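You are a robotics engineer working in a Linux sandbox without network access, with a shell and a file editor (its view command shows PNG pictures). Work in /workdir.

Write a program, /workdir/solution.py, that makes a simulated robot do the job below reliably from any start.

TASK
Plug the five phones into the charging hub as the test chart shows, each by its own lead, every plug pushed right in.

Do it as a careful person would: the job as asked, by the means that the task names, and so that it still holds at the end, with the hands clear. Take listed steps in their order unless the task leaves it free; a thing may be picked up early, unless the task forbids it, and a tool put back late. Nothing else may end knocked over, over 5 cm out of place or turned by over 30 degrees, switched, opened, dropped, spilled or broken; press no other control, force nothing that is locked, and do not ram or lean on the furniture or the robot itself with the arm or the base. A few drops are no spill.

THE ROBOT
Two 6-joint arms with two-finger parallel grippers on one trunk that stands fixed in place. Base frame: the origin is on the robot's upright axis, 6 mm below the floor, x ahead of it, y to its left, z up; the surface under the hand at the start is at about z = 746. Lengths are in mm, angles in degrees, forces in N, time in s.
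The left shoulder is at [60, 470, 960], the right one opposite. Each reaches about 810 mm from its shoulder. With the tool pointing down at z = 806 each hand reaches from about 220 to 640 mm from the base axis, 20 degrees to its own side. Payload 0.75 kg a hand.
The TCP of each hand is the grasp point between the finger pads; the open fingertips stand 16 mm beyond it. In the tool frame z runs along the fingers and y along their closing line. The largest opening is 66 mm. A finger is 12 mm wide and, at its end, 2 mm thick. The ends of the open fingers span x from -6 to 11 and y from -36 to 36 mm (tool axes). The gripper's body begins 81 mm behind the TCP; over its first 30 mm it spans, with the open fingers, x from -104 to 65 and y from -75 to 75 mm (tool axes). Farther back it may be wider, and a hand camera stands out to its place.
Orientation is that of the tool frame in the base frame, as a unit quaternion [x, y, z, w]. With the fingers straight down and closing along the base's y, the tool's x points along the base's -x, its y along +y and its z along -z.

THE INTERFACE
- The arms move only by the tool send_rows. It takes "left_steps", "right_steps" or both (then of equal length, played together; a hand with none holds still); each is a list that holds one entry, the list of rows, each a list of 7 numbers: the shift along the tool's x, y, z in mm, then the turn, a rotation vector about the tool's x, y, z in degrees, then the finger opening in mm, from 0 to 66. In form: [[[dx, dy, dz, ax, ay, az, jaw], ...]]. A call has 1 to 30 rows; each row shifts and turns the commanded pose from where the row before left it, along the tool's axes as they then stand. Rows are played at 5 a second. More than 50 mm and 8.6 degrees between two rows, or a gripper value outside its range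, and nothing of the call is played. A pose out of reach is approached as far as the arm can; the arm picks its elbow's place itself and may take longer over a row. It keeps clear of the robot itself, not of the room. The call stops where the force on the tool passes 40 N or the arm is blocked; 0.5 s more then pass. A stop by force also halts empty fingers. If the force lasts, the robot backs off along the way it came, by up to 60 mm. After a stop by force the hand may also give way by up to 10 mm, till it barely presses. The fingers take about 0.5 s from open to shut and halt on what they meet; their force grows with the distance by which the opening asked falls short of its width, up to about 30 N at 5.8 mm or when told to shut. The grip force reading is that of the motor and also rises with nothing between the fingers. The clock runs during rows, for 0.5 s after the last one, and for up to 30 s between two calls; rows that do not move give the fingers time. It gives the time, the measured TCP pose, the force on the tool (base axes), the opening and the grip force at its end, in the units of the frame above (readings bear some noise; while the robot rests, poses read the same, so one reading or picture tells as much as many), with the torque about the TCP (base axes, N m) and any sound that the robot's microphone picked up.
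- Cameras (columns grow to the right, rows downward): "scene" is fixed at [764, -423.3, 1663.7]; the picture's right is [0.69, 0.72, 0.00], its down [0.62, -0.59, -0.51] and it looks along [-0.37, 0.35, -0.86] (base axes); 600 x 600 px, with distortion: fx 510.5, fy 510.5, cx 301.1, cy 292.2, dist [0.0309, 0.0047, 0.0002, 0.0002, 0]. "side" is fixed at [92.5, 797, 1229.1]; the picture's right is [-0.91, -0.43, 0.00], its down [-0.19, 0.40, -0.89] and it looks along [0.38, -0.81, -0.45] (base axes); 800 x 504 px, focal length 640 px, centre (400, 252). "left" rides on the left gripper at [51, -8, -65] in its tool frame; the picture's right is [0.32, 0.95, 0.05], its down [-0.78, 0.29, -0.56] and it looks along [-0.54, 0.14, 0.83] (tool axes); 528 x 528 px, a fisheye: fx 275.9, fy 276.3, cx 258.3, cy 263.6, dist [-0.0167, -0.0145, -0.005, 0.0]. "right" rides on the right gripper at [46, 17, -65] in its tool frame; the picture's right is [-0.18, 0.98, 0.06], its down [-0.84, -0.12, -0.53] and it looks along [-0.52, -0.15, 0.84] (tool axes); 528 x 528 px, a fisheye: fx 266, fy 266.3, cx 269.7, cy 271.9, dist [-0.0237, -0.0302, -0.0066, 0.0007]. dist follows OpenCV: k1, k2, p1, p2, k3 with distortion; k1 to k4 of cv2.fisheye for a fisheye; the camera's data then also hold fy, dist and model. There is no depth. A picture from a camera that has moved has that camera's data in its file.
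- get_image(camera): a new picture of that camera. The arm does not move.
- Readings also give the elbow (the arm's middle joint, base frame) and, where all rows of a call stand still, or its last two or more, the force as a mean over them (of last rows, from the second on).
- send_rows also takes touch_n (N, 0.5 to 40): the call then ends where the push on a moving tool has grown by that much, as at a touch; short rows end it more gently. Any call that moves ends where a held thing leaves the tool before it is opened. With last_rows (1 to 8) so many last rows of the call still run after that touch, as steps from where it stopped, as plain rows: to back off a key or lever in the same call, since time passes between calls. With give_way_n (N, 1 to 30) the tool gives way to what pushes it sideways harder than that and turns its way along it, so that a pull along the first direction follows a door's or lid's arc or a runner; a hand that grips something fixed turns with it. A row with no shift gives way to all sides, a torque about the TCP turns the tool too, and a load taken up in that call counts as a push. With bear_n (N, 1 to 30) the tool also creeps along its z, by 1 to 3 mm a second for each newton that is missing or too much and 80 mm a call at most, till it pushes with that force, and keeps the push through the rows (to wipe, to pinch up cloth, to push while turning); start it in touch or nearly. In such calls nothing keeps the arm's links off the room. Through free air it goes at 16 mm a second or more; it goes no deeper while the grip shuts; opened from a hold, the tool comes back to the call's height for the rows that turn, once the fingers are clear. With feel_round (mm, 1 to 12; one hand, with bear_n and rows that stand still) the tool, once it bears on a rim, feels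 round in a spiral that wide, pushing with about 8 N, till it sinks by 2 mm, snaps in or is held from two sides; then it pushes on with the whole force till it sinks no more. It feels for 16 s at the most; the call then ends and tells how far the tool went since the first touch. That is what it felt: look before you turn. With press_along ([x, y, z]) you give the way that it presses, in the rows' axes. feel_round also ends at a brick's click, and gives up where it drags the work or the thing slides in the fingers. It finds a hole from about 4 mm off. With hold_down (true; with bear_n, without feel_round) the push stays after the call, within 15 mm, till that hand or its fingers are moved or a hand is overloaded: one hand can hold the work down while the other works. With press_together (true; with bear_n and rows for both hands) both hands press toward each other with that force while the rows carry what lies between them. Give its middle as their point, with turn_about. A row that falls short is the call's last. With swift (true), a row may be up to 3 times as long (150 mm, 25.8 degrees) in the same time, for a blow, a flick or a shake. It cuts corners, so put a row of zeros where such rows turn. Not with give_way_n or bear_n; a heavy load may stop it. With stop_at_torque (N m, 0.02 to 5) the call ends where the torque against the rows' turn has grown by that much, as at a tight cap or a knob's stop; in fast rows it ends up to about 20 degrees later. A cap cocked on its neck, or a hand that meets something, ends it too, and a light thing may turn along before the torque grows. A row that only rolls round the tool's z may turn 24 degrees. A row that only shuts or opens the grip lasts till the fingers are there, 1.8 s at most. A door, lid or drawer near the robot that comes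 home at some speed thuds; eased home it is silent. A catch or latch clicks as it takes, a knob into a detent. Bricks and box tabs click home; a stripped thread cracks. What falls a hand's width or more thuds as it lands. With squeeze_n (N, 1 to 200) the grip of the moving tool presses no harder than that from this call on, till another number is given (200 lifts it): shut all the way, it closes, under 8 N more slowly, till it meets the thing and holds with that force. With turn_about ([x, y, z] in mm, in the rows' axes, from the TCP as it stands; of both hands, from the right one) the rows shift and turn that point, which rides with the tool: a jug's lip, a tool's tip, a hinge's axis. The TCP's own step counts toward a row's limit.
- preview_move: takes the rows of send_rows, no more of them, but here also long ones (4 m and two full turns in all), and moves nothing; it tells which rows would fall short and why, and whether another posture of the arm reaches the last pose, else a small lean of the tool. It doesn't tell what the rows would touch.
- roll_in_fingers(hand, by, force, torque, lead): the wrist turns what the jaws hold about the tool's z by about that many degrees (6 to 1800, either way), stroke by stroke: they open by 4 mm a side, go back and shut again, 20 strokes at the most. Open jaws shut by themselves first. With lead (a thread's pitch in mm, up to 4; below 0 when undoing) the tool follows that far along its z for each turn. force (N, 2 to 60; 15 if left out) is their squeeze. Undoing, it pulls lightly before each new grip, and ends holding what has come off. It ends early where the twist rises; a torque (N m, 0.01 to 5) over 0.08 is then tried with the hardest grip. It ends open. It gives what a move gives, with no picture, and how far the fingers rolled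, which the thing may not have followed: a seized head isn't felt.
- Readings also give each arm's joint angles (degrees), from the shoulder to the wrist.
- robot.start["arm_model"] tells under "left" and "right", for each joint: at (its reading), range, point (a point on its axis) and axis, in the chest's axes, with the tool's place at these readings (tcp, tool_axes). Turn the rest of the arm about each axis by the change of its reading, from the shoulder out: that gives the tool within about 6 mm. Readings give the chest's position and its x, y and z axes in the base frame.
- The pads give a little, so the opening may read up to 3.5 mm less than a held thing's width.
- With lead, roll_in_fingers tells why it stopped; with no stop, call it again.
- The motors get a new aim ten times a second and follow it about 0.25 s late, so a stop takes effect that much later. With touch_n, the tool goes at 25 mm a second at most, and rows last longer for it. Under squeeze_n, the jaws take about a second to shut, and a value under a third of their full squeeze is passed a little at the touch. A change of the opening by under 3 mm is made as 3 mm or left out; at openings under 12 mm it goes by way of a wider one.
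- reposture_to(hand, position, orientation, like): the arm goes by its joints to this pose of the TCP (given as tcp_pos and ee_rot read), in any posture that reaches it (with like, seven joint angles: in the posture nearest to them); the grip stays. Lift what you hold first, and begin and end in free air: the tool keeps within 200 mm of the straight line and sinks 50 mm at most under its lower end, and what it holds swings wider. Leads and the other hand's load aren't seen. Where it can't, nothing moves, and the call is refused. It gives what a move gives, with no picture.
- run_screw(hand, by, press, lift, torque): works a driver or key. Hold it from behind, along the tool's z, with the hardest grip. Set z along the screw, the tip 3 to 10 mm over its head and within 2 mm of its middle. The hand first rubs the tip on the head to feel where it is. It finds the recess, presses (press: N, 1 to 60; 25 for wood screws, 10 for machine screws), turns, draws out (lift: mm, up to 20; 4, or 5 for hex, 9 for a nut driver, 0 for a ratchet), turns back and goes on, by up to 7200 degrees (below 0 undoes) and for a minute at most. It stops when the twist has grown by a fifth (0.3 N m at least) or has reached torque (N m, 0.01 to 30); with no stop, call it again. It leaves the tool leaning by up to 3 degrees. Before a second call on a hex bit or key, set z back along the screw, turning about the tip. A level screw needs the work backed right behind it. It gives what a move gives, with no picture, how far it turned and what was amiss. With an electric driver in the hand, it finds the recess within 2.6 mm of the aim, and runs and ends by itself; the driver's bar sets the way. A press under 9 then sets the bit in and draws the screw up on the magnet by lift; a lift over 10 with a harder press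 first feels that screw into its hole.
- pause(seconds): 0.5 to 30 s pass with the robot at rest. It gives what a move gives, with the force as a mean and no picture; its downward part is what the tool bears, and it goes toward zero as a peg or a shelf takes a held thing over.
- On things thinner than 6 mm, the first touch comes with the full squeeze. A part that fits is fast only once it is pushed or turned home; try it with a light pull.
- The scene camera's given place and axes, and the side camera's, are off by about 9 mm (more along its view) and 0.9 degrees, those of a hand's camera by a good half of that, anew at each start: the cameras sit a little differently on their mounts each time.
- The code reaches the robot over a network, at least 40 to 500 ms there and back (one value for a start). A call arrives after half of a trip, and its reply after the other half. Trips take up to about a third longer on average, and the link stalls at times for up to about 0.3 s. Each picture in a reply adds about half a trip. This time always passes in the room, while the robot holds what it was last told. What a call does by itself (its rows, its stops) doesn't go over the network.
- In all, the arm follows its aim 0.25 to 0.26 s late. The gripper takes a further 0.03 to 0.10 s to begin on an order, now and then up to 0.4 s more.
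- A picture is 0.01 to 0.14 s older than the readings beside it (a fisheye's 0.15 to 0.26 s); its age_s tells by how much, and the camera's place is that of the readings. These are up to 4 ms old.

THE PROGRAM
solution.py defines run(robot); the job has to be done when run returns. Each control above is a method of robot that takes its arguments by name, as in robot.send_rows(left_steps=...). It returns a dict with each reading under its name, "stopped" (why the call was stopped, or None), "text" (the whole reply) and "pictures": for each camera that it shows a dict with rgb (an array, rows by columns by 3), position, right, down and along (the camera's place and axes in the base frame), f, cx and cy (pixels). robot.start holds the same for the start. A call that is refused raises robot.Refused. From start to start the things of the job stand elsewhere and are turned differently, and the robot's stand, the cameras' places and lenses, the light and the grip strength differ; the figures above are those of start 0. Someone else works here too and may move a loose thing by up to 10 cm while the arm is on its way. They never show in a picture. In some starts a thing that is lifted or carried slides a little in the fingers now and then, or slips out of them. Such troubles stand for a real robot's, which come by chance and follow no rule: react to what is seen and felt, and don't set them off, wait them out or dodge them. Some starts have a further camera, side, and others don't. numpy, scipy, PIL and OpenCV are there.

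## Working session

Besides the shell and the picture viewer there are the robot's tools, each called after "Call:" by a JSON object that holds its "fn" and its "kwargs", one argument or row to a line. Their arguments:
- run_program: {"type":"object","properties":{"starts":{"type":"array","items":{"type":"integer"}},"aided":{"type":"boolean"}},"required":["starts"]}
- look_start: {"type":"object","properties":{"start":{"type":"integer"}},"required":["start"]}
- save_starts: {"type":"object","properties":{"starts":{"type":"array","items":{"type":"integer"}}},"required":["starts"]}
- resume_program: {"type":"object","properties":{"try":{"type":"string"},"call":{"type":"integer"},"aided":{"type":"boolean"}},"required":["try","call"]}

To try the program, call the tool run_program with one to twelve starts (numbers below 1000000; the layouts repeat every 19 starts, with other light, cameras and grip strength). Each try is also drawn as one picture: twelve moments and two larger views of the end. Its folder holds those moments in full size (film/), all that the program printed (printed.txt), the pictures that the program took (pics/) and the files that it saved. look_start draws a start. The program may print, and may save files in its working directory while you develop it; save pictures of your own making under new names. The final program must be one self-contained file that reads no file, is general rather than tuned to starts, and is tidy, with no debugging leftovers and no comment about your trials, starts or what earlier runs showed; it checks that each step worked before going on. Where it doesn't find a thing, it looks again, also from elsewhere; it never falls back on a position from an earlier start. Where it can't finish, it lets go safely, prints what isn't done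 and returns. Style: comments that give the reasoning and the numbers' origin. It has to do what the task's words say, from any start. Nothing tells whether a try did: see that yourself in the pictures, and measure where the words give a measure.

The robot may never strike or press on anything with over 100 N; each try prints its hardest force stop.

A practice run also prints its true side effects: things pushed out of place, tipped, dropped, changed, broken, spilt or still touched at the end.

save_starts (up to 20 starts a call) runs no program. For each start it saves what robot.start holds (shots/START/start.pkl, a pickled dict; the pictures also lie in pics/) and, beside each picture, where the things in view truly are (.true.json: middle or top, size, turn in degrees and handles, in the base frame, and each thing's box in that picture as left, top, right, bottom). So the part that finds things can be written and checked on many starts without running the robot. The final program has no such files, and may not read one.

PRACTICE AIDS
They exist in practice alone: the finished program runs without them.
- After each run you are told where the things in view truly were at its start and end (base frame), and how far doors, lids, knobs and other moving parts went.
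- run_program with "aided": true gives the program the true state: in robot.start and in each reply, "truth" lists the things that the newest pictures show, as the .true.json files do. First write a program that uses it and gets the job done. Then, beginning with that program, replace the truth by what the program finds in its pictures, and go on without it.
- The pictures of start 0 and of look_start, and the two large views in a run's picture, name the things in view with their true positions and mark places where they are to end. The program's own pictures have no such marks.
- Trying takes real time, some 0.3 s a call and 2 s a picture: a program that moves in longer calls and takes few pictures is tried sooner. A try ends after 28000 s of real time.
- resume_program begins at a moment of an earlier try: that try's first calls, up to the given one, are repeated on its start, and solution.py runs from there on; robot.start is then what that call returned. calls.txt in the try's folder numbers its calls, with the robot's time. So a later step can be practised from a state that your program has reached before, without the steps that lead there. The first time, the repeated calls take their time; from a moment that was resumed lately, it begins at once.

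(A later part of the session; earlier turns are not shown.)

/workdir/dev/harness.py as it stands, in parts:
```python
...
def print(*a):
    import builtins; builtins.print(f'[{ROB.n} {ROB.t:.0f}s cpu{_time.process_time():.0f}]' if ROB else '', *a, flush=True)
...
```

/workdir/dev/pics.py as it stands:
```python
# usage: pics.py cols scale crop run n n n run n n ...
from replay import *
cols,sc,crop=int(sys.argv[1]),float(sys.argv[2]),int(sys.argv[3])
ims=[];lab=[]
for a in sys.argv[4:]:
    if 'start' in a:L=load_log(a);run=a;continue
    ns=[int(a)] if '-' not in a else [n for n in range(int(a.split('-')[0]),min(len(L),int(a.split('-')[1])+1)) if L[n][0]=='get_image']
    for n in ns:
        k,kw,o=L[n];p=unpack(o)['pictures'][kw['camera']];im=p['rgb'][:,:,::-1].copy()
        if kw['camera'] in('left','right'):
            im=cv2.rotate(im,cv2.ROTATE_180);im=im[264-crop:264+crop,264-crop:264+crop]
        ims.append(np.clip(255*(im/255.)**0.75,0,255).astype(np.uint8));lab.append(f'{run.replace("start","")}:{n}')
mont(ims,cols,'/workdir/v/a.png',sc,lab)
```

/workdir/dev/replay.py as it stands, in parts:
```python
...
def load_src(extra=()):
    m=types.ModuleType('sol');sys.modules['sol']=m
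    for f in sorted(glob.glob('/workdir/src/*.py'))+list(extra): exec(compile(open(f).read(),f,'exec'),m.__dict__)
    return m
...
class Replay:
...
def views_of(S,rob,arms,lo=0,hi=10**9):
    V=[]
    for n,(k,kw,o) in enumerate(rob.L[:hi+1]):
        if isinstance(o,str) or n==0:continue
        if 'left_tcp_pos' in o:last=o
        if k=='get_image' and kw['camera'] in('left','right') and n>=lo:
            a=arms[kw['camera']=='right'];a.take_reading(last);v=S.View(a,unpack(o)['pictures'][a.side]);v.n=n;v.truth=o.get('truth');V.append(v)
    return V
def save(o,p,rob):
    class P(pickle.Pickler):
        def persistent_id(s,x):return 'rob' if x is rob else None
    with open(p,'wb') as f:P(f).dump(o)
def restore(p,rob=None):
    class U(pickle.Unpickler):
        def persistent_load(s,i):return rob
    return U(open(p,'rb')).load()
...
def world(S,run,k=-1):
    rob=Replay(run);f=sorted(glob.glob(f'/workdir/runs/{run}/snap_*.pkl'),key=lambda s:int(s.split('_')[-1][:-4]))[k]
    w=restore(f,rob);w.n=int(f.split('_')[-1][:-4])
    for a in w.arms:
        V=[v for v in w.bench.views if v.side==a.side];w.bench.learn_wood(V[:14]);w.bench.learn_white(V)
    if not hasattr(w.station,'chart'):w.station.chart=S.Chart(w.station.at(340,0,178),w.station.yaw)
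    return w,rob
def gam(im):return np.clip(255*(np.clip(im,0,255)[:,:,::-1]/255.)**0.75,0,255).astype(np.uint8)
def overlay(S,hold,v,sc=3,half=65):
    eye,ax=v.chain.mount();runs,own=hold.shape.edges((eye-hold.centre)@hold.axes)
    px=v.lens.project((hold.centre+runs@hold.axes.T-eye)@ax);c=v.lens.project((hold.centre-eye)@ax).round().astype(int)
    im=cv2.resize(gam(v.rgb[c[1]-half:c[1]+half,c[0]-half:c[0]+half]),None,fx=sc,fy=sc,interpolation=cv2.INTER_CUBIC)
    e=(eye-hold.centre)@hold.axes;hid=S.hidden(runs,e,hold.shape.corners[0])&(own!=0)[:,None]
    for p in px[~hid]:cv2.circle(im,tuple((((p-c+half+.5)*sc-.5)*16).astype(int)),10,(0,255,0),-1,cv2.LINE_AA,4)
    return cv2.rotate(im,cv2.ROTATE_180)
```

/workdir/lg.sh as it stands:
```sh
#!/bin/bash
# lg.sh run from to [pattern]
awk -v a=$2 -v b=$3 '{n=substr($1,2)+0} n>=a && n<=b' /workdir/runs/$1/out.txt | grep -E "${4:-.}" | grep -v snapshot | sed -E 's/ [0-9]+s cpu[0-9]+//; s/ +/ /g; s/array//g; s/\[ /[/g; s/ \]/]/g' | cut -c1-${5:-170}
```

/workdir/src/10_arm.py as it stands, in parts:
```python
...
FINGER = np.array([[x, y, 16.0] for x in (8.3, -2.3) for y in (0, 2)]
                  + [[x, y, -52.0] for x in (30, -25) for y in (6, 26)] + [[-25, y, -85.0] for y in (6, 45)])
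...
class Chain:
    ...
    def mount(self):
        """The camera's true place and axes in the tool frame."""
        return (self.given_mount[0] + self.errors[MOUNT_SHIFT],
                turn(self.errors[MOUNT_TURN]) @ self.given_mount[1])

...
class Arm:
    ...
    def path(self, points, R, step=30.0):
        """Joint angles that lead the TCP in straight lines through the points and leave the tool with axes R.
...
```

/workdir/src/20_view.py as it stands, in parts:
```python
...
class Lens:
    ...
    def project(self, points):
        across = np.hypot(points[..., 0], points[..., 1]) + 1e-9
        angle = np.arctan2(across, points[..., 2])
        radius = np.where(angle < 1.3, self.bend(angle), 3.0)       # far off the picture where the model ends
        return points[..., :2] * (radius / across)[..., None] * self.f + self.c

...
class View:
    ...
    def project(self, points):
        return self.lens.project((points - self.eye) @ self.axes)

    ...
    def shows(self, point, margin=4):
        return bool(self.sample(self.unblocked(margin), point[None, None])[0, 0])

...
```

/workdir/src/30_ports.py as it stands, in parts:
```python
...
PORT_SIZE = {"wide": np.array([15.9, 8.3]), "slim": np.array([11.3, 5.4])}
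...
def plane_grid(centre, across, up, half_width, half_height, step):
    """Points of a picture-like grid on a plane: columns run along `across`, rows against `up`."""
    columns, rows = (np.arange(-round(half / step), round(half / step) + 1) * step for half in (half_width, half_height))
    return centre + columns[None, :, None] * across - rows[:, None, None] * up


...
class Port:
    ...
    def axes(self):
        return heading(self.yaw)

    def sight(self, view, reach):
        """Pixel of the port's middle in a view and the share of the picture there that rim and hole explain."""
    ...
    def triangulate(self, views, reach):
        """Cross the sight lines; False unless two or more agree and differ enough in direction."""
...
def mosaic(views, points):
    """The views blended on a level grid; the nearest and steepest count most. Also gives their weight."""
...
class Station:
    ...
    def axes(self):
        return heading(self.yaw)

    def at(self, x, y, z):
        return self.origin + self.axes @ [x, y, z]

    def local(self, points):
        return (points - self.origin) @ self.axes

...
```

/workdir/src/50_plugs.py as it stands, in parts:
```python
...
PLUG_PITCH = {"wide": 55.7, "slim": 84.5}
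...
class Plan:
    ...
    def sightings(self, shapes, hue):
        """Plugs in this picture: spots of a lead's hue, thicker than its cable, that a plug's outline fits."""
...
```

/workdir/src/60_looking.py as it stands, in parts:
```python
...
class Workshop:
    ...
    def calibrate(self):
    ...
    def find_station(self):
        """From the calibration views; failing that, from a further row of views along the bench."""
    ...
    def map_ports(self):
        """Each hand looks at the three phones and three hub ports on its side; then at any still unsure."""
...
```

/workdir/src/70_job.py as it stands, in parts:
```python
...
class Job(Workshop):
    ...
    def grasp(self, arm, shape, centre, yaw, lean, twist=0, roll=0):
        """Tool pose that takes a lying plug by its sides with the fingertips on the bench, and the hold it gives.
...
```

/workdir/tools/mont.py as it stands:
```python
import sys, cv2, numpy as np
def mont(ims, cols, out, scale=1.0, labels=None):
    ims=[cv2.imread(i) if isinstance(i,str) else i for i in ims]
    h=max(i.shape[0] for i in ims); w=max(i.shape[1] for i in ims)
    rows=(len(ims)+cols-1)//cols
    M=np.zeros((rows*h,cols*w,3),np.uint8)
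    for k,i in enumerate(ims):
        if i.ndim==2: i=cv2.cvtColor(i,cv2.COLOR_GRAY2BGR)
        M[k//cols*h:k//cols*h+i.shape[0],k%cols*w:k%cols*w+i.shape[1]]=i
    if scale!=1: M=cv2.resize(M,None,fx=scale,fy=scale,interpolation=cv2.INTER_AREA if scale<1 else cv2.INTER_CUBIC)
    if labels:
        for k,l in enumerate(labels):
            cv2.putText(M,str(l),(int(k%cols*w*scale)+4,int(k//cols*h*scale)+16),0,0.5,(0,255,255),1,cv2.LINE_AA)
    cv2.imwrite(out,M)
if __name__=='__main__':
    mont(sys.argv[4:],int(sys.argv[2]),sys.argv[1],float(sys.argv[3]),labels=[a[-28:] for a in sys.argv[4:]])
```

```bash
cd /workdir && cat src/30_ports.py && cd dev && python3 pics.py 5 0.75 200 021_start19 88-98 021_start29 98-109
```

```text
# ---------------------------------------------------------------- ports

# Outer size of a port's metal rim and the rim's thickness, as measured in rectified pictures.
PORT_SIZE = {"wide": np.array([15.9, 8.3]), "slim": np.array([11.3, 5.4])}
RIM = 1.1


def plane_grid(centre, across, up, half_width, half_height, step):
    """Points of a picture-like grid on a plane: columns run along `across`, rows against `up`."""
    columns, rows = (np.arange(-round(half / step), round(half / step) + 1) * step for half in (half_width, half_height))
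    return centre + columns[None, :, None] * across - rows[:, None, None] * up


def soft_box(size, half, step, sigma):
    """A blurred rectangle on the same kind of grid."""
    x, y = (np.arange(-round(h / step), round(h / step) + 1) * step for h in half)
    x, y = (special.ndtr((t + s / 2) / w) - special.ndtr((t - s / 2) / w) for t, s, w in zip((x, y), size, sigma))
    return np.outer(y, x).astype(np.float32)


class Port:
    """A socket in an upright face; a plug goes in along `axes[:, 0]`."""

    def __init__(self, name, kind, centre, yaw):
        self.name, self.kind, self.centre, self.yaw = name, kind, centre, yaw
        self.sightings = []

    @property
    def axes(self):
        return heading(self.yaw)

    def sight(self, view, reach):
        """Pixel of the port's middle in a view and the share of the picture there that rim and hole explain."""
        step, size = 0.2, PORT_SIZE[self.kind]
        line = (self.centre - view.eye) @ self.axes
        distance = np.linalg.norm(line)
        if line[0] < 0.35 * distance:
            return None, 0.0
        # About a pixel of blur, stretched where the face is seen at a slant.
        sigma = 0.85 * distance / view.lens.f[0] * np.hypot(line[0], line[1:]) / line[0]
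        half = size / 2 + [2.5, 1.2]
        hole = soft_box(size - 2 * RIM, half, step, sigma)
        rim = soft_box(size, half, step, sigma) - hole
        patterns = np.linalg.qr(np.c_[np.ones(hole.size), hole.ravel(), rim.ravel()])[0].T[1:]
        points = plane_grid(self.centre, -self.axes[:, 1], UP, *(half + reach), step)
        patch = np.sqrt(view.sample(view.rgb.astype(np.float32), points))

        def slide(image, pattern):
            return cv2.matchTemplate(image, pattern.reshape(hole.shape).astype(np.float32), cv2.TM_CCORR)

        explained, total, ones = 0.0, 0.02 * hole.size, np.ones_like(hole)
        for channel in cv2.split(patch - patch.mean((0, 1))):
            explained += sum(slide(channel, pattern) ** 2 for pattern in patterns)
            total += slide(channel ** 2, ones) - slide(channel, ones) ** 2 / hole.size
        bright_rim = slide(patch[..., 2].copy(), rim / rim.sum() - hole / hole.sum()) > 0
        best = peak(explained / total * bright_rim)
        if best is None:
            return None, 0.0
        row, column = best[0] + (np.array(hole.shape) - points.shape[:2]) / 2
        return view.project(self.centre - step * (column * self.axes[:, 1] + row * UP)), best[1]

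    def triangulate(self, views, reach):
        """Cross the sight lines; False unless two or more agree and differ enough in direction."""
        near = [view for view in views if np.linalg.norm(view.eye - self.centre) < 230 and view.shows(self.centre, 14)]
        seen = [(view, pixel) for view in near for pixel, share in [self.sight(view, reach)] if share > 0.45]
        while len(seen) >= 2:
            fit = least_squares(lambda x: np.concatenate([view.project(x) - pixel for view, pixel in seen]),
                                self.centre, loss="soft_l1", f_scale=0.5)
            misses = np.linalg.norm(fit.fun.reshape(-1, 2), axis=1)
            if misses.max() < 0.9:
                lines = unit(np.array([fit.x - view.eye for view, _ in seen]))
                if (lines @ lines.T).min() > np.cos(np.radians(12)):
                    return False
                self.centre, self.sightings = fit.x, [view for view, _ in seen]
                return True
            del seen[misses.argmax()]
        return False


def mosaic(views, points):
    """The views blended on a level grid; the nearest and steepest count most. Also gives their weight."""
    total, weights = np.zeros(points.shape, np.float32), np.zeros(points.shape[:2], np.float32)
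    for view in views:
        pixels, line = view.project(points).astype(np.float32), view.eye - points
        weight = cv2.remap(view.unblocked(), pixels, None, cv2.INTER_NEAREST) * (200 * line[..., 2] / (line ** 2).sum(-1)) ** 4
        total += cv2.remap(view.rgb, pixels, None, cv2.INTER_LINEAR) * weight[..., None]
        weights += weight
    return total / (weights[..., None] + 1e-9), weights


def row_of_five(score, least, pitches, axis, slack):
    """Indices of five peaks of a map that follow each other at equal steps, roughly along one of its axes."""
    spots = np.argwhere((score == cv2.dilate(score, np.ones((11, 11)))) & (score > least))
    spots = spots[np.argsort(-score[tuple(spots.T)])[:40]]
    best = None
    for first, last in itertools.permutations(spots, 2):
        along = last - first
        if along[axis] > 2 * abs(along[1 - axis]) and pitches[0] < np.hypot(*along) / 4 < pitches[1]:
            gaps = np.linalg.norm(np.linspace(first, last, 5)[:, None] - spots, axis=-1)
            chosen = spots[gaps.argmin(1)]
            if gaps.min(1).max() < slack and score[tuple(chosen.T)].min() > least:
                best, least = chosen, score[tuple(chosen.T)].min()
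    return best


class Chart:
    """The card that leans behind the rack; its frame is at the middle one of its five phone icons."""

    LEAN = np.radians(30)

    def __init__(self, icon, yaw, span=(-145, 310)):
        self.icon, self.yaw, self.span = icon, yaw, span
        self.axes = heading(yaw) @ turn([0, self.LEAN, 0])

    def grid(self, half_width, half_height, step):
        return plane_grid(self.icon, -self.axes[:, 1], self.axes[:, 2], half_width, half_height, step)

    def clearance(self, points):
        x, y, z = ((points - self.icon) @ self.axes).T
        return np.max([-x - 10, self.span[0] - y, y - self.span[1], z - 200], 0).min()


class Station:
    """The hub with the rack of phones and the chart behind it.

    Its frame stands on the bench under the middle port, x into the hub. The sizes here were measured in the
    pictures; they only say where to look and what to keep clear of, as each port is then triangulated.
    """

    HUB_TOP, HUB_PORT_HEIGHT, DIGIT_SETBACK = 39.0, 25.0, 14.5
    PHONE_PITCH, PHONE_SETBACK, PHONE_PORT_HEIGHT = 82.0, 64.0, 68.0

    def __init__(self, views, bench_z):
        digits = self.find_digits(views, bench_z + self.HUB_TOP)
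        along = digits[0] - digits[-1]
        self.yaw = np.arctan2(-along[0], along[1])
        self.origin = digits.mean(0) - self.axes @ [self.DIGIT_SETBACK, 0, self.HUB_TOP]
        pitch = np.linalg.norm(along) / 4
        self.hub = [Port(f"hub port {k + 1}", "wide", self.at(0, (2 - k) * pitch, self.HUB_PORT_HEIGHT), self.yaw)
                    for k in range(5)]
        self.phones = [Port(f"phone {k + 1}", "slim", self.at(self.PHONE_SETBACK, (2 - k) * self.PHONE_PITCH,
                                                              self.PHONE_PORT_HEIGHT), self.yaw) for k in range(5)]
        self.chart = Chart(self.at(340, 0, 178), self.yaw, span=(-330, 330))        # roughly, until it is read

    @property
    def axes(self):
        return heading(self.yaw)

    def at(self, x, y, z):
        return self.origin + self.axes @ [x, y, z]

    def local(self, points):
        return (points - self.origin) @ self.axes

    @staticmethod
    def find_digits(views, z):
        """The five numbers on the hub, from the left: white spots on black, in a row at equal steps."""
        step = 2.0
        points = plane_grid(np.array([480.0, 0, z]), np.array([0, -1.0, 0]), np.array([1.0, 0, 0]), 520, 220, step)
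        rgb, weight = mosaic(views, points)
        ground = cv2.morphologyEx(rgb.max(-1), cv2.MORPH_OPEN, np.ones((9, 9)))
        ground = cv2.dilate(ground, np.ones((9, 9)))
        white = rgb.min(-1)
        score = (blur(white, 2.0) - blur(white, 6.0)) * (ground < 0.6 * np.median(rgb[weight > 0].max(-1)))
        row = row_of_five(score, 5.0, (46 / step, 66 / step), axis=1, slack=3.2)
        if row is None:
            raise Trouble("the hub was not found")
        return points[row[:, 0], row[:, 1]]

    def settle(self):
        """Take the frame from the triangulated ports, and move the ports not seen yet into line with them."""
        for row in (self.hub, self.phones):
            known = [k for k in range(5) if row[k].sightings]
            if len(known) >= 2:
                step, first = np.polyfit(known, [row[k].centre for k in known], 1)
                for k, port in enumerate(row):
                    port.yaw = np.arctan2(step[0], -step[1])
                    if k not in known:
                        port.centre = first + k * step
        self.yaw = self.hub[2].yaw
        self.origin[:2] = self.hub[2].centre[:2]

    def boxes(self):
        """Opposite corners of the hub and of the rack, from the spacing and height of their ports."""
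        hub, phones = (self.local(np.array([port.centre for port in row])) for row in (self.hub, self.phones))
        (_, y, z), pitch = hub[2], (hub[0, 1] - hub[4, 1]) / 4
        yield np.array([[0, y - 2.5 * pitch, 0], [0.95 * pitch, y + 2.5 * pitch, 1.58 * z]])
        (x, y, z), pitch = phones[2], (phones[0, 1] - phones[4, 1]) / 4
        yield np.array([[x - 4, y - 2.56 * pitch, 0], [x + 1.85 * pitch, y + 2.56 * pitch, z + 8]])

    def solids(self):
        return [self.origin + ((low + high) / 2 + CORNERS * (high - low)) @ self.axes.T for low, high in self.boxes()]

    def clearance(self, points):
        """Least distance of the points from hub, rack and chart."""
        local = self.local(points)
        return min(self.chart.clearance(points),
                   *(np.maximum(low - local, local - high).max(1).min() for low, high in self.boxes()))
```

View /workdir/v/a.png

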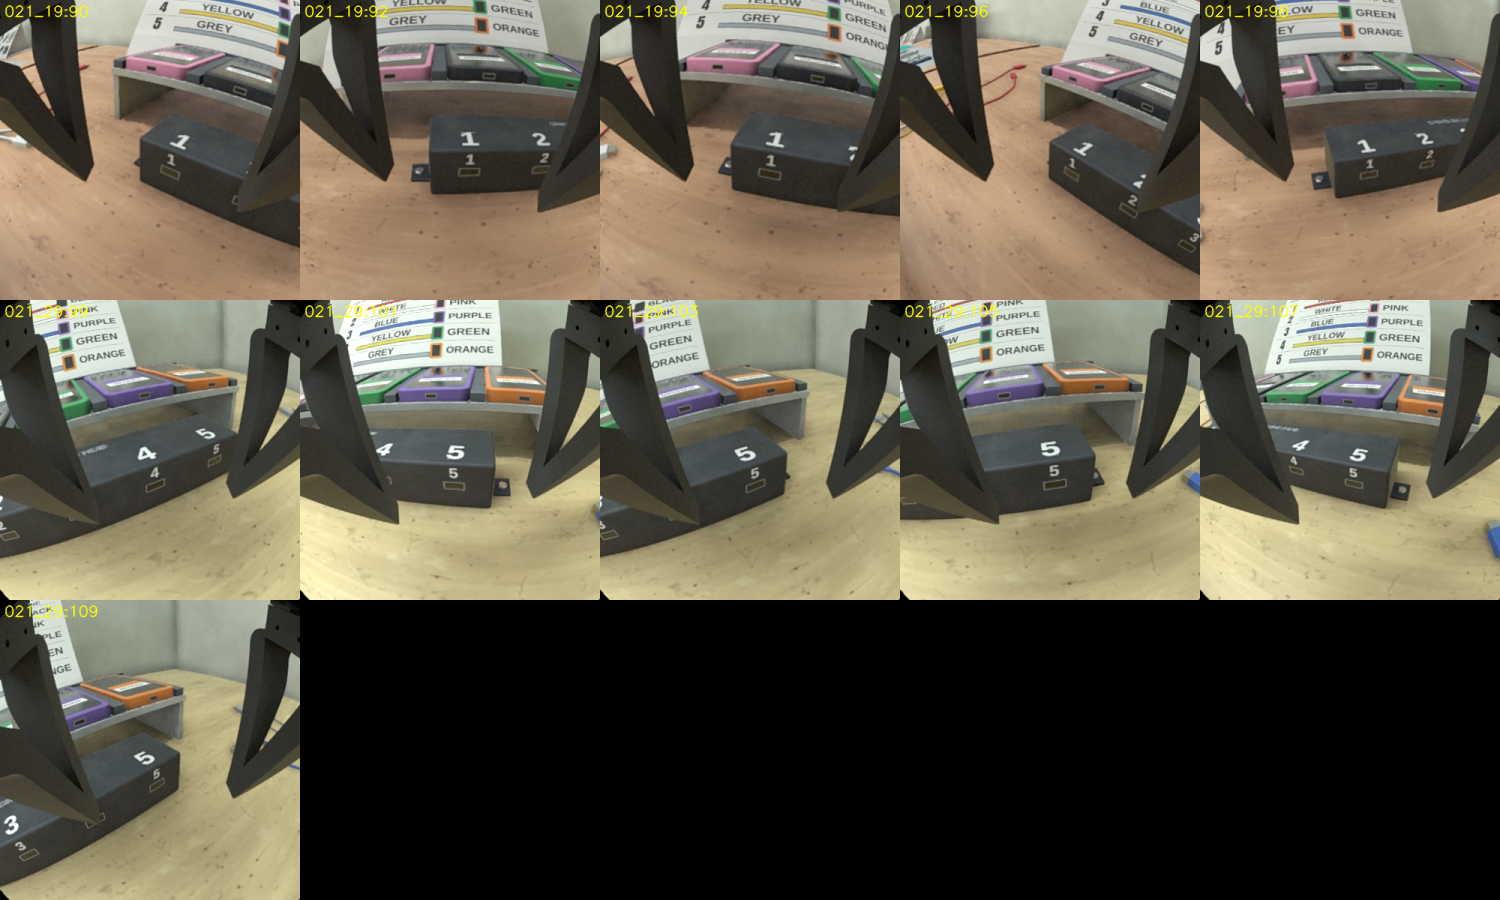

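```bash
cd /workdir/dev && cat > t22.py <<'E'
from replay import *
S=load_src(); S.snapshot=lambda o:None
for run in sys.argv[1:]:
    rob=Replay(run);w=S.Job(rob)
    try:
        w.calibrate();w.find_station();w.map_ports()
    except (S.Trouble,End) as e:print(e)
    save(w,f'/tmp/{run}.pkl',rob)
    V=w.bench.views[28:]
    for p in w.station.hub+w.station.phones:
        near=[v for v in V if np.linalg.norm(v.eye-p.centre)<230 and v.shows(p.centre,14)]
        r=[(v,)+p.sight(v,[6,4]) for v in near]
        print(p.name,w.station.local(p.centre),len(p.sightings),' '.join(f'{v.side[0]}{s:.2f}/{np.linalg.norm(px-v.project(p.centre)) if px is not None else -1:.1f}' for v,px,s in r))
E
python3 t22.py 021_start19 021_start29
```

```text
hub port 1 was not found
hub port 1 [ -0.   101.71  25.  ] 0 l0.00/-1.0 l0.00/-1.0 l0.33/0.6 r0.00/-1.0 l0.46/0.2 l0.35/2.8 l0.30/4.4 l0.56/0.7 l0.42/4.8
hub port 2 [-0.   50.86 25.  ] 0 l0.00/-1.0 l0.00/-1.0 l0.08/3.6 l0.38/3.4 r0.00/-1.0 l0.54/4.5
hub port 3 [ 0.  0. 25.] 0 l0.00/-1.0 l0.47/5.4 l0.34/1.6 r0.00/-1.0 r0.00/-1.0 r0.33/1.4 l0.37/2.9 l0.35/1.7
hub port 4 [  0.   -50.86  25.  ] 0 l0.00/-1.0 r0.00/-1.0 r0.00/-1.0 r0.00/-1.0 r0.34/1.6
hub port 5 [   0.   -101.71   25.  ] 0 l0.00/-1.0 r0.00/-1.0 r0.00/-1.0 r0.00/-1.0 r0.31/2.2 r0.34/2.2
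phone 1 [ 69.53 162.15  66.09] 3 l0.94/0.1 l0.86/0.2 l0.95/0.2 l0.95/0.1 l0.95/0.6 l0.95/0.2
phone 2 [68.88 81.43 66.22] 3 l0.81/0.1 l0.89/0.2 l0.86/0.2 l0.89/0.3 l0.89/0.4 l0.88/0.8 l0.88/0.2 l0.89/0.3
phone 3 [68.16  0.55 66.21] 6 l0.83/0.1 l0.90/0.2 l0.87/0.2 r0.89/0.2 r0.90/0.2 r0.89/0.2
phone 4 [ 67.44 -80.21  66.21] 5 r0.87/0.2 r0.89/0.1 r0.86/0.2 r0.89/0.3 r0.86/0.2
phone 5 [  66.82 -161.     66.12] 3 r0.90/0.2 r0.85/0.2 r0.89/0.3
hub port 5 was not found
hub port 1 [  0.99 112.95  24.68] 2 l0.00/-1.0 l0.00/-1.0 l0.79/0.1 r0.00/-1.0 l0.79/0.2
hub port 2 [-0.3  56.84 24.76] 2 l0.00/-1.0 l0.00/-1.0 l0.00/-1.0 l0.77/0.1 r0.00/-1.0 l0.78/0.2 r0.77/0.4
hub port 3 [-1.4   0.84 24.62] 3 l0.00/-1.0 l0.76/0.1 r0.00/-1.0 r0.00/-1.0 r0.77/0.1 l0.78/0.2 r0.78/0.2 r0.77/0.3
hub port 4 [ -2.4  -55.03  24.34] 3 l0.00/-1.0 r0.00/-1.0 r0.00/-1.0 r0.00/-1.0 r0.78/0.1 r0.77/0.1 r0.80/0.0
hub port 5 [  -0.   -111.54   25.  ] 0 l0.00/-1.0 r0.00/-1.0 r0.00/-1.0 r0.00/-1.0 r0.00/-1.0 r0.00/-1.0 r0.00/-1.0 r0.00/-1.0 r0.00/-1.0 r0.00/-1.0
phone 1 [ 68.35 166.15  68.38] 3 l0.94/0.1 l0.90/0.4 l0.95/0.3 l0.96/0.5 l0.96/0.7
phone 2 [66.52 82.84 68.49] 3 l0.88/0.2 l0.90/0.3 l0.90/0.2 l0.91/0.3 l0.92/0.7 l0.86/0.7
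phone 3 [64.84 -0.48 68.38] 6 l0.89/0.3 l0.90/0.3 l0.92/0.1 r0.90/0.4 r0.93/0.4 r0.93/0.4 l0.92/0.5 r0.89/0.4
phone 4 [ 63.27 -83.63  68.12] 4 r0.90/0.1 r0.92/0.1 r0.94/0.5 r0.90/0.4 r0.92/0.4 r0.87/0.2 r0.89/0.5 r0.90/0.2 r0.92/0.4 r0.90/0.7
phone 5 [  61.36 -166.85   68.25] 2 r0.91/0.3 r0.88/0.4 r0.86/0.4 r0.91/0.6 r0.89/0.2 r0.87/0.5 r0.86/0.2
```

```bash
cd /workdir/dev && cat > t23.py <<'E'
from replay import *
S=load_src(); S.snapshot=lambda o:None
for run in sys.argv[1:]:
    w=restore(f'/tmp/{run}.pkl')
    V=w.bench.views[28:]
    print(len(V),[v.side[0] for v in V])
    for p in w.station.hub:
        near=[v for v in V if np.linalg.norm(v.eye-p.centre)<230 and v.shows(p.centre,14)]
        r=[(v,)+p.sight(v,[14,9]) for v in near]
        p.triangulate(V,[14,9])
        print(p.name,w.station.local(p.centre),len(p.sightings),' '.join(f'{v.side[0]}{V.index(v)}:{s:.2f}/{np.linalg.norm(px-v.project(p.centre)) if px is not None else -1:.1f}' for v,px,s in r if s>0))
    st=w.station
    pts=S.plane_grid(st.at(20,0,39),-st.axes[:,1],st.axes[:,0],180,60,0.5)
    m=S.mosaic(w.bench.views[:28],pts)[0]
    cv2.imwrite(f'/tmp/{run}.png',gam(m))
cv2.imwrite('/workdir/v/a.png',np.vstack([cv2.imread(f'/tmp/{r}.png') for r in sys.argv[1:]]))
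E
python3 t23.py 021_start19 021_start29
```

```text
17 ['l', 'l', 'l', 'l', 'l', 'l', 'r', 'r', 'r', 'r', 'r', 'r', 'l', 'l', 'l', 'l', 'l']
hub port 1 [ -0.   101.71  25.  ] 0 l5:0.33/0.6 l12:0.46/0.2 l13:0.35/2.8 l14:0.30/4.4 l15:0.56/0.7 l16:0.42/4.8
hub port 2 [-0.   50.86 25.  ] 0 l4:0.38/3.4 l16:0.54/4.5
hub port 3 [ 0.  0. 25.] 0 l2:0.47/5.4 l3:0.34/1.6 r9:0.33/1.4 l12:0.37/2.9 l15:0.35/1.7
hub port 4 [  0.   -50.86  25.  ] 0 r10:0.34/1.6
hub port 5 [   0.   -101.71   25.  ] 0 r10:0.31/2.2 r11:0.34/2.2
22 ['l', 'l', 'l', 'l', 'l', 'l', 'r', 'r', 'r', 'r', 'r', 'r', 'l', 'l', 'l', 'r', 'r', 'r', 'r', 'r', 'r', 'r']
hub port 1 [  1.26 112.94  24.43] 2 l5:0.79/0.0 l12:0.79/0.0
hub port 2 [-0.13 56.83 24.54] 3 l4:0.77/0.1 l13:0.78/0.1 r16:0.77/0.2
hub port 3 [-1.48  0.88 24.75] 5 l3:0.76/0.0 r9:0.77/0.2 l14:0.78/0.2 r18:0.78/0.0 r21:0.77/0.1
hub port 4 [ -2.34 -55.03  24.35] 3 r10:0.78/0.1 r15:0.77/0.1 r16:0.80/0.1
hub port 5 [  -3.74 -110.97   24.51] 7 r11:0.89/0.0 r16:0.81/0.1 r17:0.88/0.0 r18:0.88/0.1 r19:0.88/0.1 r20:0.88/0.1 r21:0.82/0.1
```

View /workdir/v/a.png

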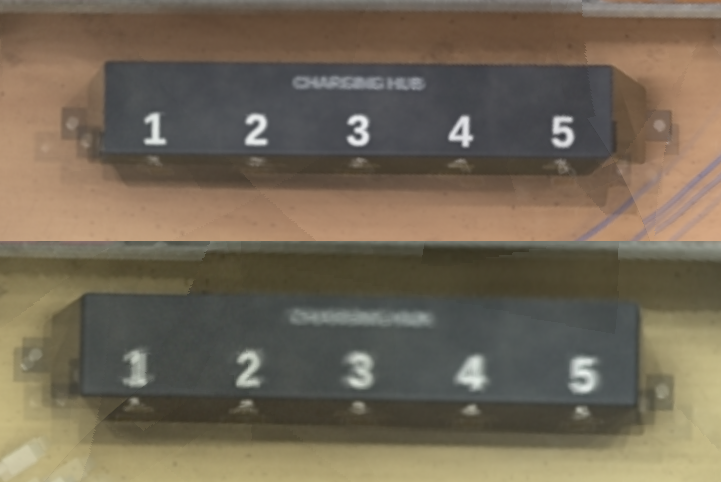

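```bash
cd /workdir/dev && cat > t24.py <<'E'
from replay import *
from scipy.optimize import minimize
S=load_src(); S.snapshot=lambda o:None
P0={k:v.copy() for k,v in S.PORT_SIZE.items()}
for run in sys.argv[1:]:
    w=restore(f'/tmp/{run}.pkl') if os.path.exists(f'/tmp/{run}.pkl') else world(S,run,0)[0]
    V=w.bench.views[28:]
    for row in (w.station.hub,w.station.phones):
        k=row[0].kind;pitch=np.linalg.norm(row[0].centre-row[4].centre)/4
        S.PORT_SIZE[k]=P0[k]*pitch/S.PLUG_PITCH[k]*0.98;S.RIM=1.1
        for p in row:p.triangulate(V,[12,7]);p.triangulate(V,[4,3])
        g=[(i,p) for i,p in enumerate(row) if p.sightings]
        pitch=np.linalg.norm(g[0][1].centre-g[-1][1].centre)/(g[-1][0]-g[0][0])
        def f(x):
            S.PORT_SIZE[k]=np.array(x[:2]);S.RIM=x[2]
            return -np.mean([p.sight(v,[1.5,1.5])[1] for _,p in g for v in p.sightings[:2]])
        r=minimize(f,[*S.PORT_SIZE[k],1.1],method='Nelder-Mead',options=dict(xatol=0.03,fatol=0.001))
        print(run,k,'pitch',round(pitch,1),'h',round(np.mean([p.centre[2] for _,p in g])-w.bench.z,1),r.x,round(-r.fun,2),'mid/pitch',(r.x[:2]-r.x[2])/pitch*S.PLUG_PITCH[k],len(g))
E
python3 t24.py 021_start19 021_start29 021_start21 021_start23 019_start10 019_start2
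```

```text
021_start19 wide pitch 51.0 h 22.7 [14.2   7.08  1.18] 0.91 mid/pitch [14.22  6.44] 3
021_start19 slim pitch 80.8 h 66.2 [10.79  4.99  1.09] 0.92 mid/pitch [10.15  4.08] 5
021_start29 wide pitch 56.0 h 24.8 [15.49  7.65  1.19] 0.92 mid/pitch [14.22  6.43] 5
021_start29 slim pitch 83.3 h 68.4 [11.2   5.21  1.12] 0.92 mid/pitch [10.22  4.15] 5
021_start21 wide pitch 55.9 h 24.8 [15.49  7.6   1.23] 0.94 mid/pitch [14.21  6.35] 5
021_start21 slim pitch 83.7 h 68.6 [11.17  5.    1.15] 0.93 mid/pitch [10.12  3.89] 5
021_start23 wide pitch 56.6 h 25.2 [15.66  7.69  1.18] 0.89 mid/pitch [14.25  6.4 ] 5
021_start23 slim pitch 84.8 h 69.5 [11.52  5.39  1.23] 0.91 mid/pitch [10.26  4.15] 5
019_start10 wide pitch 55.9 h 24.9 [15.51  7.61  1.18] 0.92 mid/pitch [14.27  6.4 ] 5
019_start10 slim pitch 83.3 h 68.3 [11.24  5.    1.13] 0.91 mid/pitch [10.26  3.92] 5
019_start2 wide pitch 55.9 h 24.8 [15.24  7.41  0.97] 0.92 mid/pitch [14.23  6.42] 5
019_start2 slim pitch 83.7 h 68.6 [11.33  5.23  1.13] 0.92 mid/pitch [10.3   4.14] 5
```

```bash
cd /workdir && ./lg.sh 021_start21 135 175 . 150; ./lg.sh 021_start21 410 490 . 150; cd dev; python3 pics.py 5 1.0 150 021_start21 138-172 412-445 
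```

```text
[135] push 18 [9.89 0.59 -0.07] [-22.21 -2.22 3.3] 15.4
[138] ===== the slim blue plug
[141] spot True [(0.68, 0.84, 1.03, 469.0, -324.0, -38)]
[143] spot True [(0.72, 0.85, 1.03, 469.0, -325.0, -39)]
[145] pick right gaps 6.0 6.0 hue [1. 1.] z [0.52 0. -0.86] q [33. 30. 111. -50. 42. 114.]
[147] above [0.51 1.05 12.01]
[149] shut [0.6 0.57 -0.1] 11.3 12.2
[152] fit [0.79, 1.13, 1.11, 1.45] [9.24 -0.37 -0.68] [-0.84 18.38 -4.68]
[152] Trying again: the slim blue plug has shifted in the fingers.
[154] NOTE put down the slim blue plug [420. -240. 744.82] -25 0 1.0
[159] ===== the slim blue plug
[162] spot True [(0.72, 0.86, 0.99, 414.0, -236.0, -28)]
[164] pick right gaps 6.0 6.0 hue [1. 1.] z [0.52 -0. -0.86] q [48. 30. 112. -49. 43. 117.]
[166] above [-0.84 -1.04 11.05]
[168] shut [-0.33 0.38 -0.25] 11.3 12.2
[171] fit [0.45, 0.62, 0.62, 1.52] [8.76 -0.26 -0.84] [0.65 17.9 -3.42]
[171] Trying again: the slim blue plug has shifted in the fingers.
[173] NOTE put down the slim blue plug [360. -150. 744.82] 0 0 1.0
[410] ===== the slim grey plug
[413] spot True [(0.71, 0.86, 1.03, 624.0, -333.0, -1)]
[415] spot True [(0.74, 0.85, 0.99, 625.0, -332.0, -2)]
[417] pick right gaps 6.0 6.0 hue [1. 1.] z [0.52 -0. -0.86] q [17. 42. 86. -25. 26. 41.]
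[419] above [0.34 -1.21 10.41]
[421] shut [1.1 0.61 0.62] 11.3 12.2
[424] fit [1.32, 1.59, 1.15, 1.67] [8.14 0.39 1.38] [-0.34 17.75 -5.39]
[424] Trying again: the slim grey plug has shifted in the fingers.
[426] NOTE put down the slim grey plug [450. -300. 744.82] -25 0 1.0
[431] ===== the slim grey plug
[434] spot True [(0.74, 0.86, 1.08, 446.0, -296.0, -15)]
[436] pick right gaps 6.0 6.0 hue [1. 1.] z [0.52 0. -0.86] q [35. 26. 121. -63. 28. 109.]
[438] above [0.66 -1.19 10.]
[440] shut [2.03 2.38 -0.19] 11.3 12.2
[443] fit [1.01, 1.31, 0.78, 1.61] [9.87 0.14 0.35] [0.12 18.48 -4.97]
[443] Trying again: the slim grey plug has shifted in the fingers.
[445] NOTE put down the slim grey plug [450. -300. 744.82] -25 0 1.0
[450] ===== the slim blue plug
[453] spot False [(0.5, 0.51, 1.04, 347.0, -151.0, -169)]
[455] spot True [(0.63, 0.74, 0.99, 355.0, -151.0, -10)]
[457] spot True [(0.64, 0.74, 1.04, 356.0, -151.0, -11)]
[459] pick right gaps 6.0 3.0 hue [1. 1.] z [0.52 0. -0.86] q [60. 31. 111. -50. 41. 113.]
[461] above [0.06 -0.82 10.4]
[465] shut [2.38 0.72 1.18] 11.3 12.2
[468] fit [1.19, 1.09, 1.13, 2.12] [9.4 0.37 1.16] [1.42 16.21 -3.87]
[470] lined [-1.62 1. -1.13]
[472] lined [-2.15 0.22 -0.14]
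[473] push 0 [2.71 0.13 -0.86] [-2.63 -1.81 0.] 11.0
[474] push 3 [5.91 -2.68 -0.47] [-3.67 -2.09 2.4] 11.0
[475] push 6 [6.12 -2.06 -0.81] [-9.94 -3.16 3.8] 11.0
[476] push 9 [6.5 -1.73 -1.58] [-13.48 -2.44 0.8] 11.3
[477] push 12 [6.87 -1.64 -2.53] [-16.73 -4.38 3.] 11.3
[478] push 15 [10.19 -4.07 -4.62] [-15.35 -0.41 -0.1] 11.3
[478] NOTE missed the slim blue plug (0, 0) [10.19 -4.07 -4.62]
[480] push -4 [8.11 2.01 -3.48] [1.4 -0.06 0.5] 11.3
[481] push -8 [-2.65 13.71 -5.26] [-0.99 -3.31 1.3] 11.3
[483] fit [1.75, 1.75, 1.84, 1.97] [2.96 1.22 3.27] [0.89 13.86 -2.14]
[483] Trying again: the slim blue plug has shifted in the fingers.
[486] Trying again: there is no place to lay the slim blue plug down.
[486] ===== the slim blue plug
[489] spot False []
```

View /workdir/v/a.png

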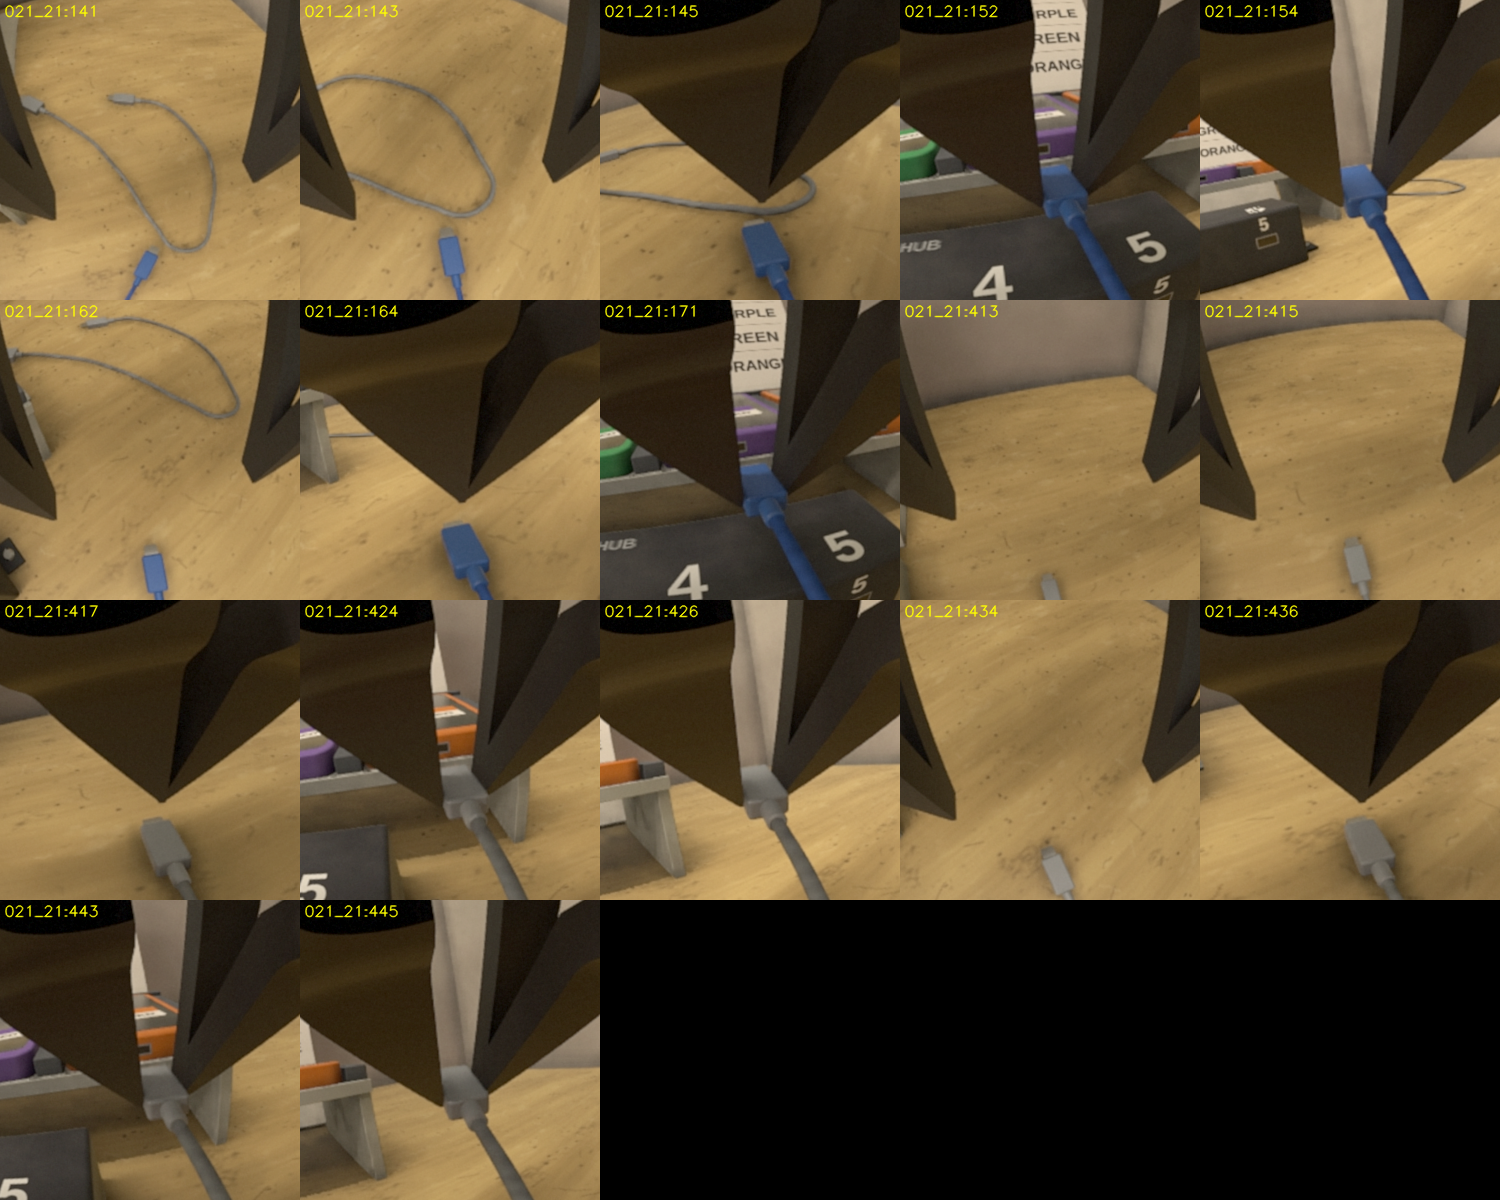

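```bash
cd /workdir && sed -n 1,110p src/20_view.py; cd dev; cat > t25.py <<'E'
from replay import *
S=load_src(); S.snapshot=lambda o:None
ims=[]
for run,ns in (('021_start21',[152,424,128,270]),('021_start23',[400,443,160])):
    w,rob=world(S,run,0)
    for n in ns:
        v=views_of(S,rob,w.arms,n,n+30)[0]
        if v.width>20 or v.width<4:v=[x for x in views_of(S,rob,w.arms,n-20,n+30) if 4<x.width<20][0]
        arm=w.arms[v.side=='right'];sh=w.shapes[v.width<13]
        h=w.grasp(arm,sh,np.zeros(3),0,31)[2]
        eye,ax=v.chain.mount();print(run,v.n,v.side,v.width,eye,v.chain.given_mount[0],h.centre)
        im=cv2.rotate(overlay(S,h,v,3,65),cv2.ROTATE_180);c=v.lens.project((h.centre-eye)@ax).round().astype(int)
        for s in(1,-1):
            P=(S.FINGER[:8]+[0,v.width/2,0])*[1,s,1];P[4:]=P[:4]+(P[4:]-P[:4])*0.4
            px=(v.lens.project((P-eye)@ax)-c+65.5)*3
            cv2.polylines(im,[cv2.convexHull(px.astype(np.int32))],True,(0,0,255),1)
        ims.append(cv2.rotate(im,cv2.ROTATE_180))
mont(ims,4,'/workdir/v/a.png',1)
E
python3 t25.py
```

```text
# ---------------------------------------------------------------- pictures and self-calibration

def picture_pose(picture):
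    axes = np.array([picture["right"], picture["down"], picture["along"]], float).T
    return np.array(picture["position"], float), Rotation.from_matrix(axes).as_matrix()


class Lens:
    """A hand camera's fisheye."""

    FIELD = 1.02        # radians off the axis that the round picture still covers

    def __init__(self, picture):
        self.given = np.array([picture["f"], picture.get("fy", picture["f"]), picture["cx"], picture["cy"]], float)
        self.k = np.array(picture["dist"], float)
        self.size = picture["rgb"].shape[1::-1]
        self.angles = np.linspace(0, 1.3, 1300)
        self.radii = self.bend(self.angles)
        self.wood = self.white = None       # how this camera shows the bench and white things
        self.correct(np.zeros(3))
        columns, rows = np.meshgrid(np.arange(self.size[0]), np.arange(self.size[1]))
        self.pixels = np.stack([columns, rows], -1).astype(np.float32)
        inside = (np.linalg.norm(self.pixels - self.c, axis=-1) < 0.505 * self.size[0])
        self.inside = inside & (self.rays(self.pixels)[..., 2] > np.cos(self.FIELD))

    def correct(self, errors):
        self.f, self.c = self.given[:2] * (1 + errors[0]), self.given[2:] + errors[1:]

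    def bend(self, angle):
        a2, k = angle * angle, self.k
        return angle * (1 + a2 * (k[0] + a2 * (k[1] + a2 * (k[2] + a2 * k[3]))))

    def project(self, points):
        across = np.hypot(points[..., 0], points[..., 1]) + 1e-9
        angle = np.arctan2(across, points[..., 2])
        radius = np.where(angle < 1.3, self.bend(angle), 3.0)       # far off the picture where the model ends
        return points[..., :2] * (radius / across)[..., None] * self.f + self.c

    def rays(self, pixels):
        flat = (pixels - self.c) / self.f
        radius = np.hypot(flat[..., 0], flat[..., 1]) + 1e-12
        angle = np.interp(radius, self.radii, self.angles)
        return np.concatenate([flat * (np.sin(angle) / radius)[..., None], np.cos(angle)[..., None]], -1)


def chroma(rgb):
    """Colour without brightness: logs of red over green and blue over green."""
    logs = np.log(rgb + 12.0)
    return np.stack([logs[..., 0] - logs[..., 1], logs[..., 2] - logs[..., 1]], -1)


class View:
    """A picture from a hand, with the joint angles at which it was taken."""

    def __init__(self, arm, picture):
        self.chain, self.lens, self.side = arm.chain, arm.lens, arm.side
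        self.rgb, self.width = np.asarray(picture["rgb"]), arm.width
        # The picture's pose has more digits than the joint readings.
        eye, axes = picture_pose(picture)
        tool = axes @ self.chain.given_mount[1].T
        q = self.chain.solve(eye - tool @ self.chain.given_mount[0], tool, arm.q)
        self.q = arm.q if q is None else q
        self.slack = np.zeros(6)        # what calibration leaves over at this posture, per joint
        self.place()

    def place(self):
        self.tcp, self.tool = self.chain.true_pose(self.q + self.slack)
        shift, axes = self.chain.mount()
        self.eye, self.axes = self.tcp + self.tool @ shift, self.tool @ axes

    def project(self, points):
        return self.lens.project((points - self.eye) @ self.axes)

    def rays(self, pixels):
        return self.lens.rays(pixels) @ self.axes.T

    def on_level(self, pixels, z):
        rays = self.rays(pixels)
        return self.eye + rays * ((z - self.eye[2]) / np.minimum(rays[..., 2:], -0.02))

    def sample(self, image, points):
        return cv2.remap(image, self.project(points).astype(np.float32), None, cv2.INTER_LINEAR)

    def unblocked(self, margin=4):
        """Mask of the pixels that show the room and not the hand's own fingers."""
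        mask = self.lens.inside.astype(np.uint8)
        eye, axes = self.chain.mount()
        shares = np.linspace(0, 1, 12)[:, None, None]
        for sense in (1, -1):
            corners = ((FINGER + [0, self.width / 2, 0]) * [1, sense, 1] - eye) @ axes
            flat = corners[:, :2] / np.maximum(corners[:, 2:], 1.0)
            hull = cv2.convexHull(flat.astype(np.float32))[:, 0]
            hull = unit(np.c_[hull, np.ones(len(hull))])
            outline = (hull + shares * (np.roll(hull, -1, 0) - hull)).transpose(1, 0, 2).reshape(-1, 3)
            cv2.fillPoly(mask, [self.lens.project(outline).round().astype(np.int32)], 0)
        return cv2.erode(mask, np.ones((2 * margin + 1,) * 2))

    def shows(self, point, margin=4):
        return bool(self.sample(self.unblocked(margin), point[None, None])[0, 0])

    def bare_wood(self):
        """Mask of the pixels that have the bench's colour."""
        rgb = blur(self.rgb.astype(np.float32), 1.5)
        tint, level = chroma(self.lens.wood), self.lens.wood[1]
        off = (chroma(rgb) - tint) / [0.16, 0.12 + 0.25 * abs(tint[1])]
        mask = ((off ** 2).sum(-1) < 1) & (rgb[..., 1] > 0.4 * level) & self.lens.inside
        mask = cv2.morphologyEx(mask.astype(np.uint8), cv2.MORPH_CLOSE, np.ones((2, 2)))
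        return cv2.erode(mask, np.ones((7, 7)))


021_start21 152 right 11.3 [ 45.1   16.78 -57.07] [ 51.61  18.07 -65.24] [ 2.7  0.  15.5]
021_start21 424 right 11.3 [ 45.1   16.78 -57.07] [ 51.61  18.07 -65.24] [ 2.7  0.  15.5]
021_start21 122 right 15.4 [ 45.1   16.78 -57.07] [ 51.61  18.07 -65.24] [ 2.18  0.   14.64]
021_start21 271 left 11.3 [ 53.98  -7.33 -68.8 ] [ 54.09 -15.51 -68.16] [ 2.7  0.  15.5]
021_start23 400 right 11.5 [ 53.43  17.66 -69.01] [ 53.37  12.54 -65.06] [ 2.67  0.   15.46]
021_start23 443 right 11.5 [ 53.43  17.66 -69.01] [ 53.37  12.54 -65.06] [ 2.67  0.   15.46]
021_start23 166 right 11.5 [ 53.43  17.66 -69.01] [ 53.37  12.54 -65.06] [ 2.67  0.   15.46]
```

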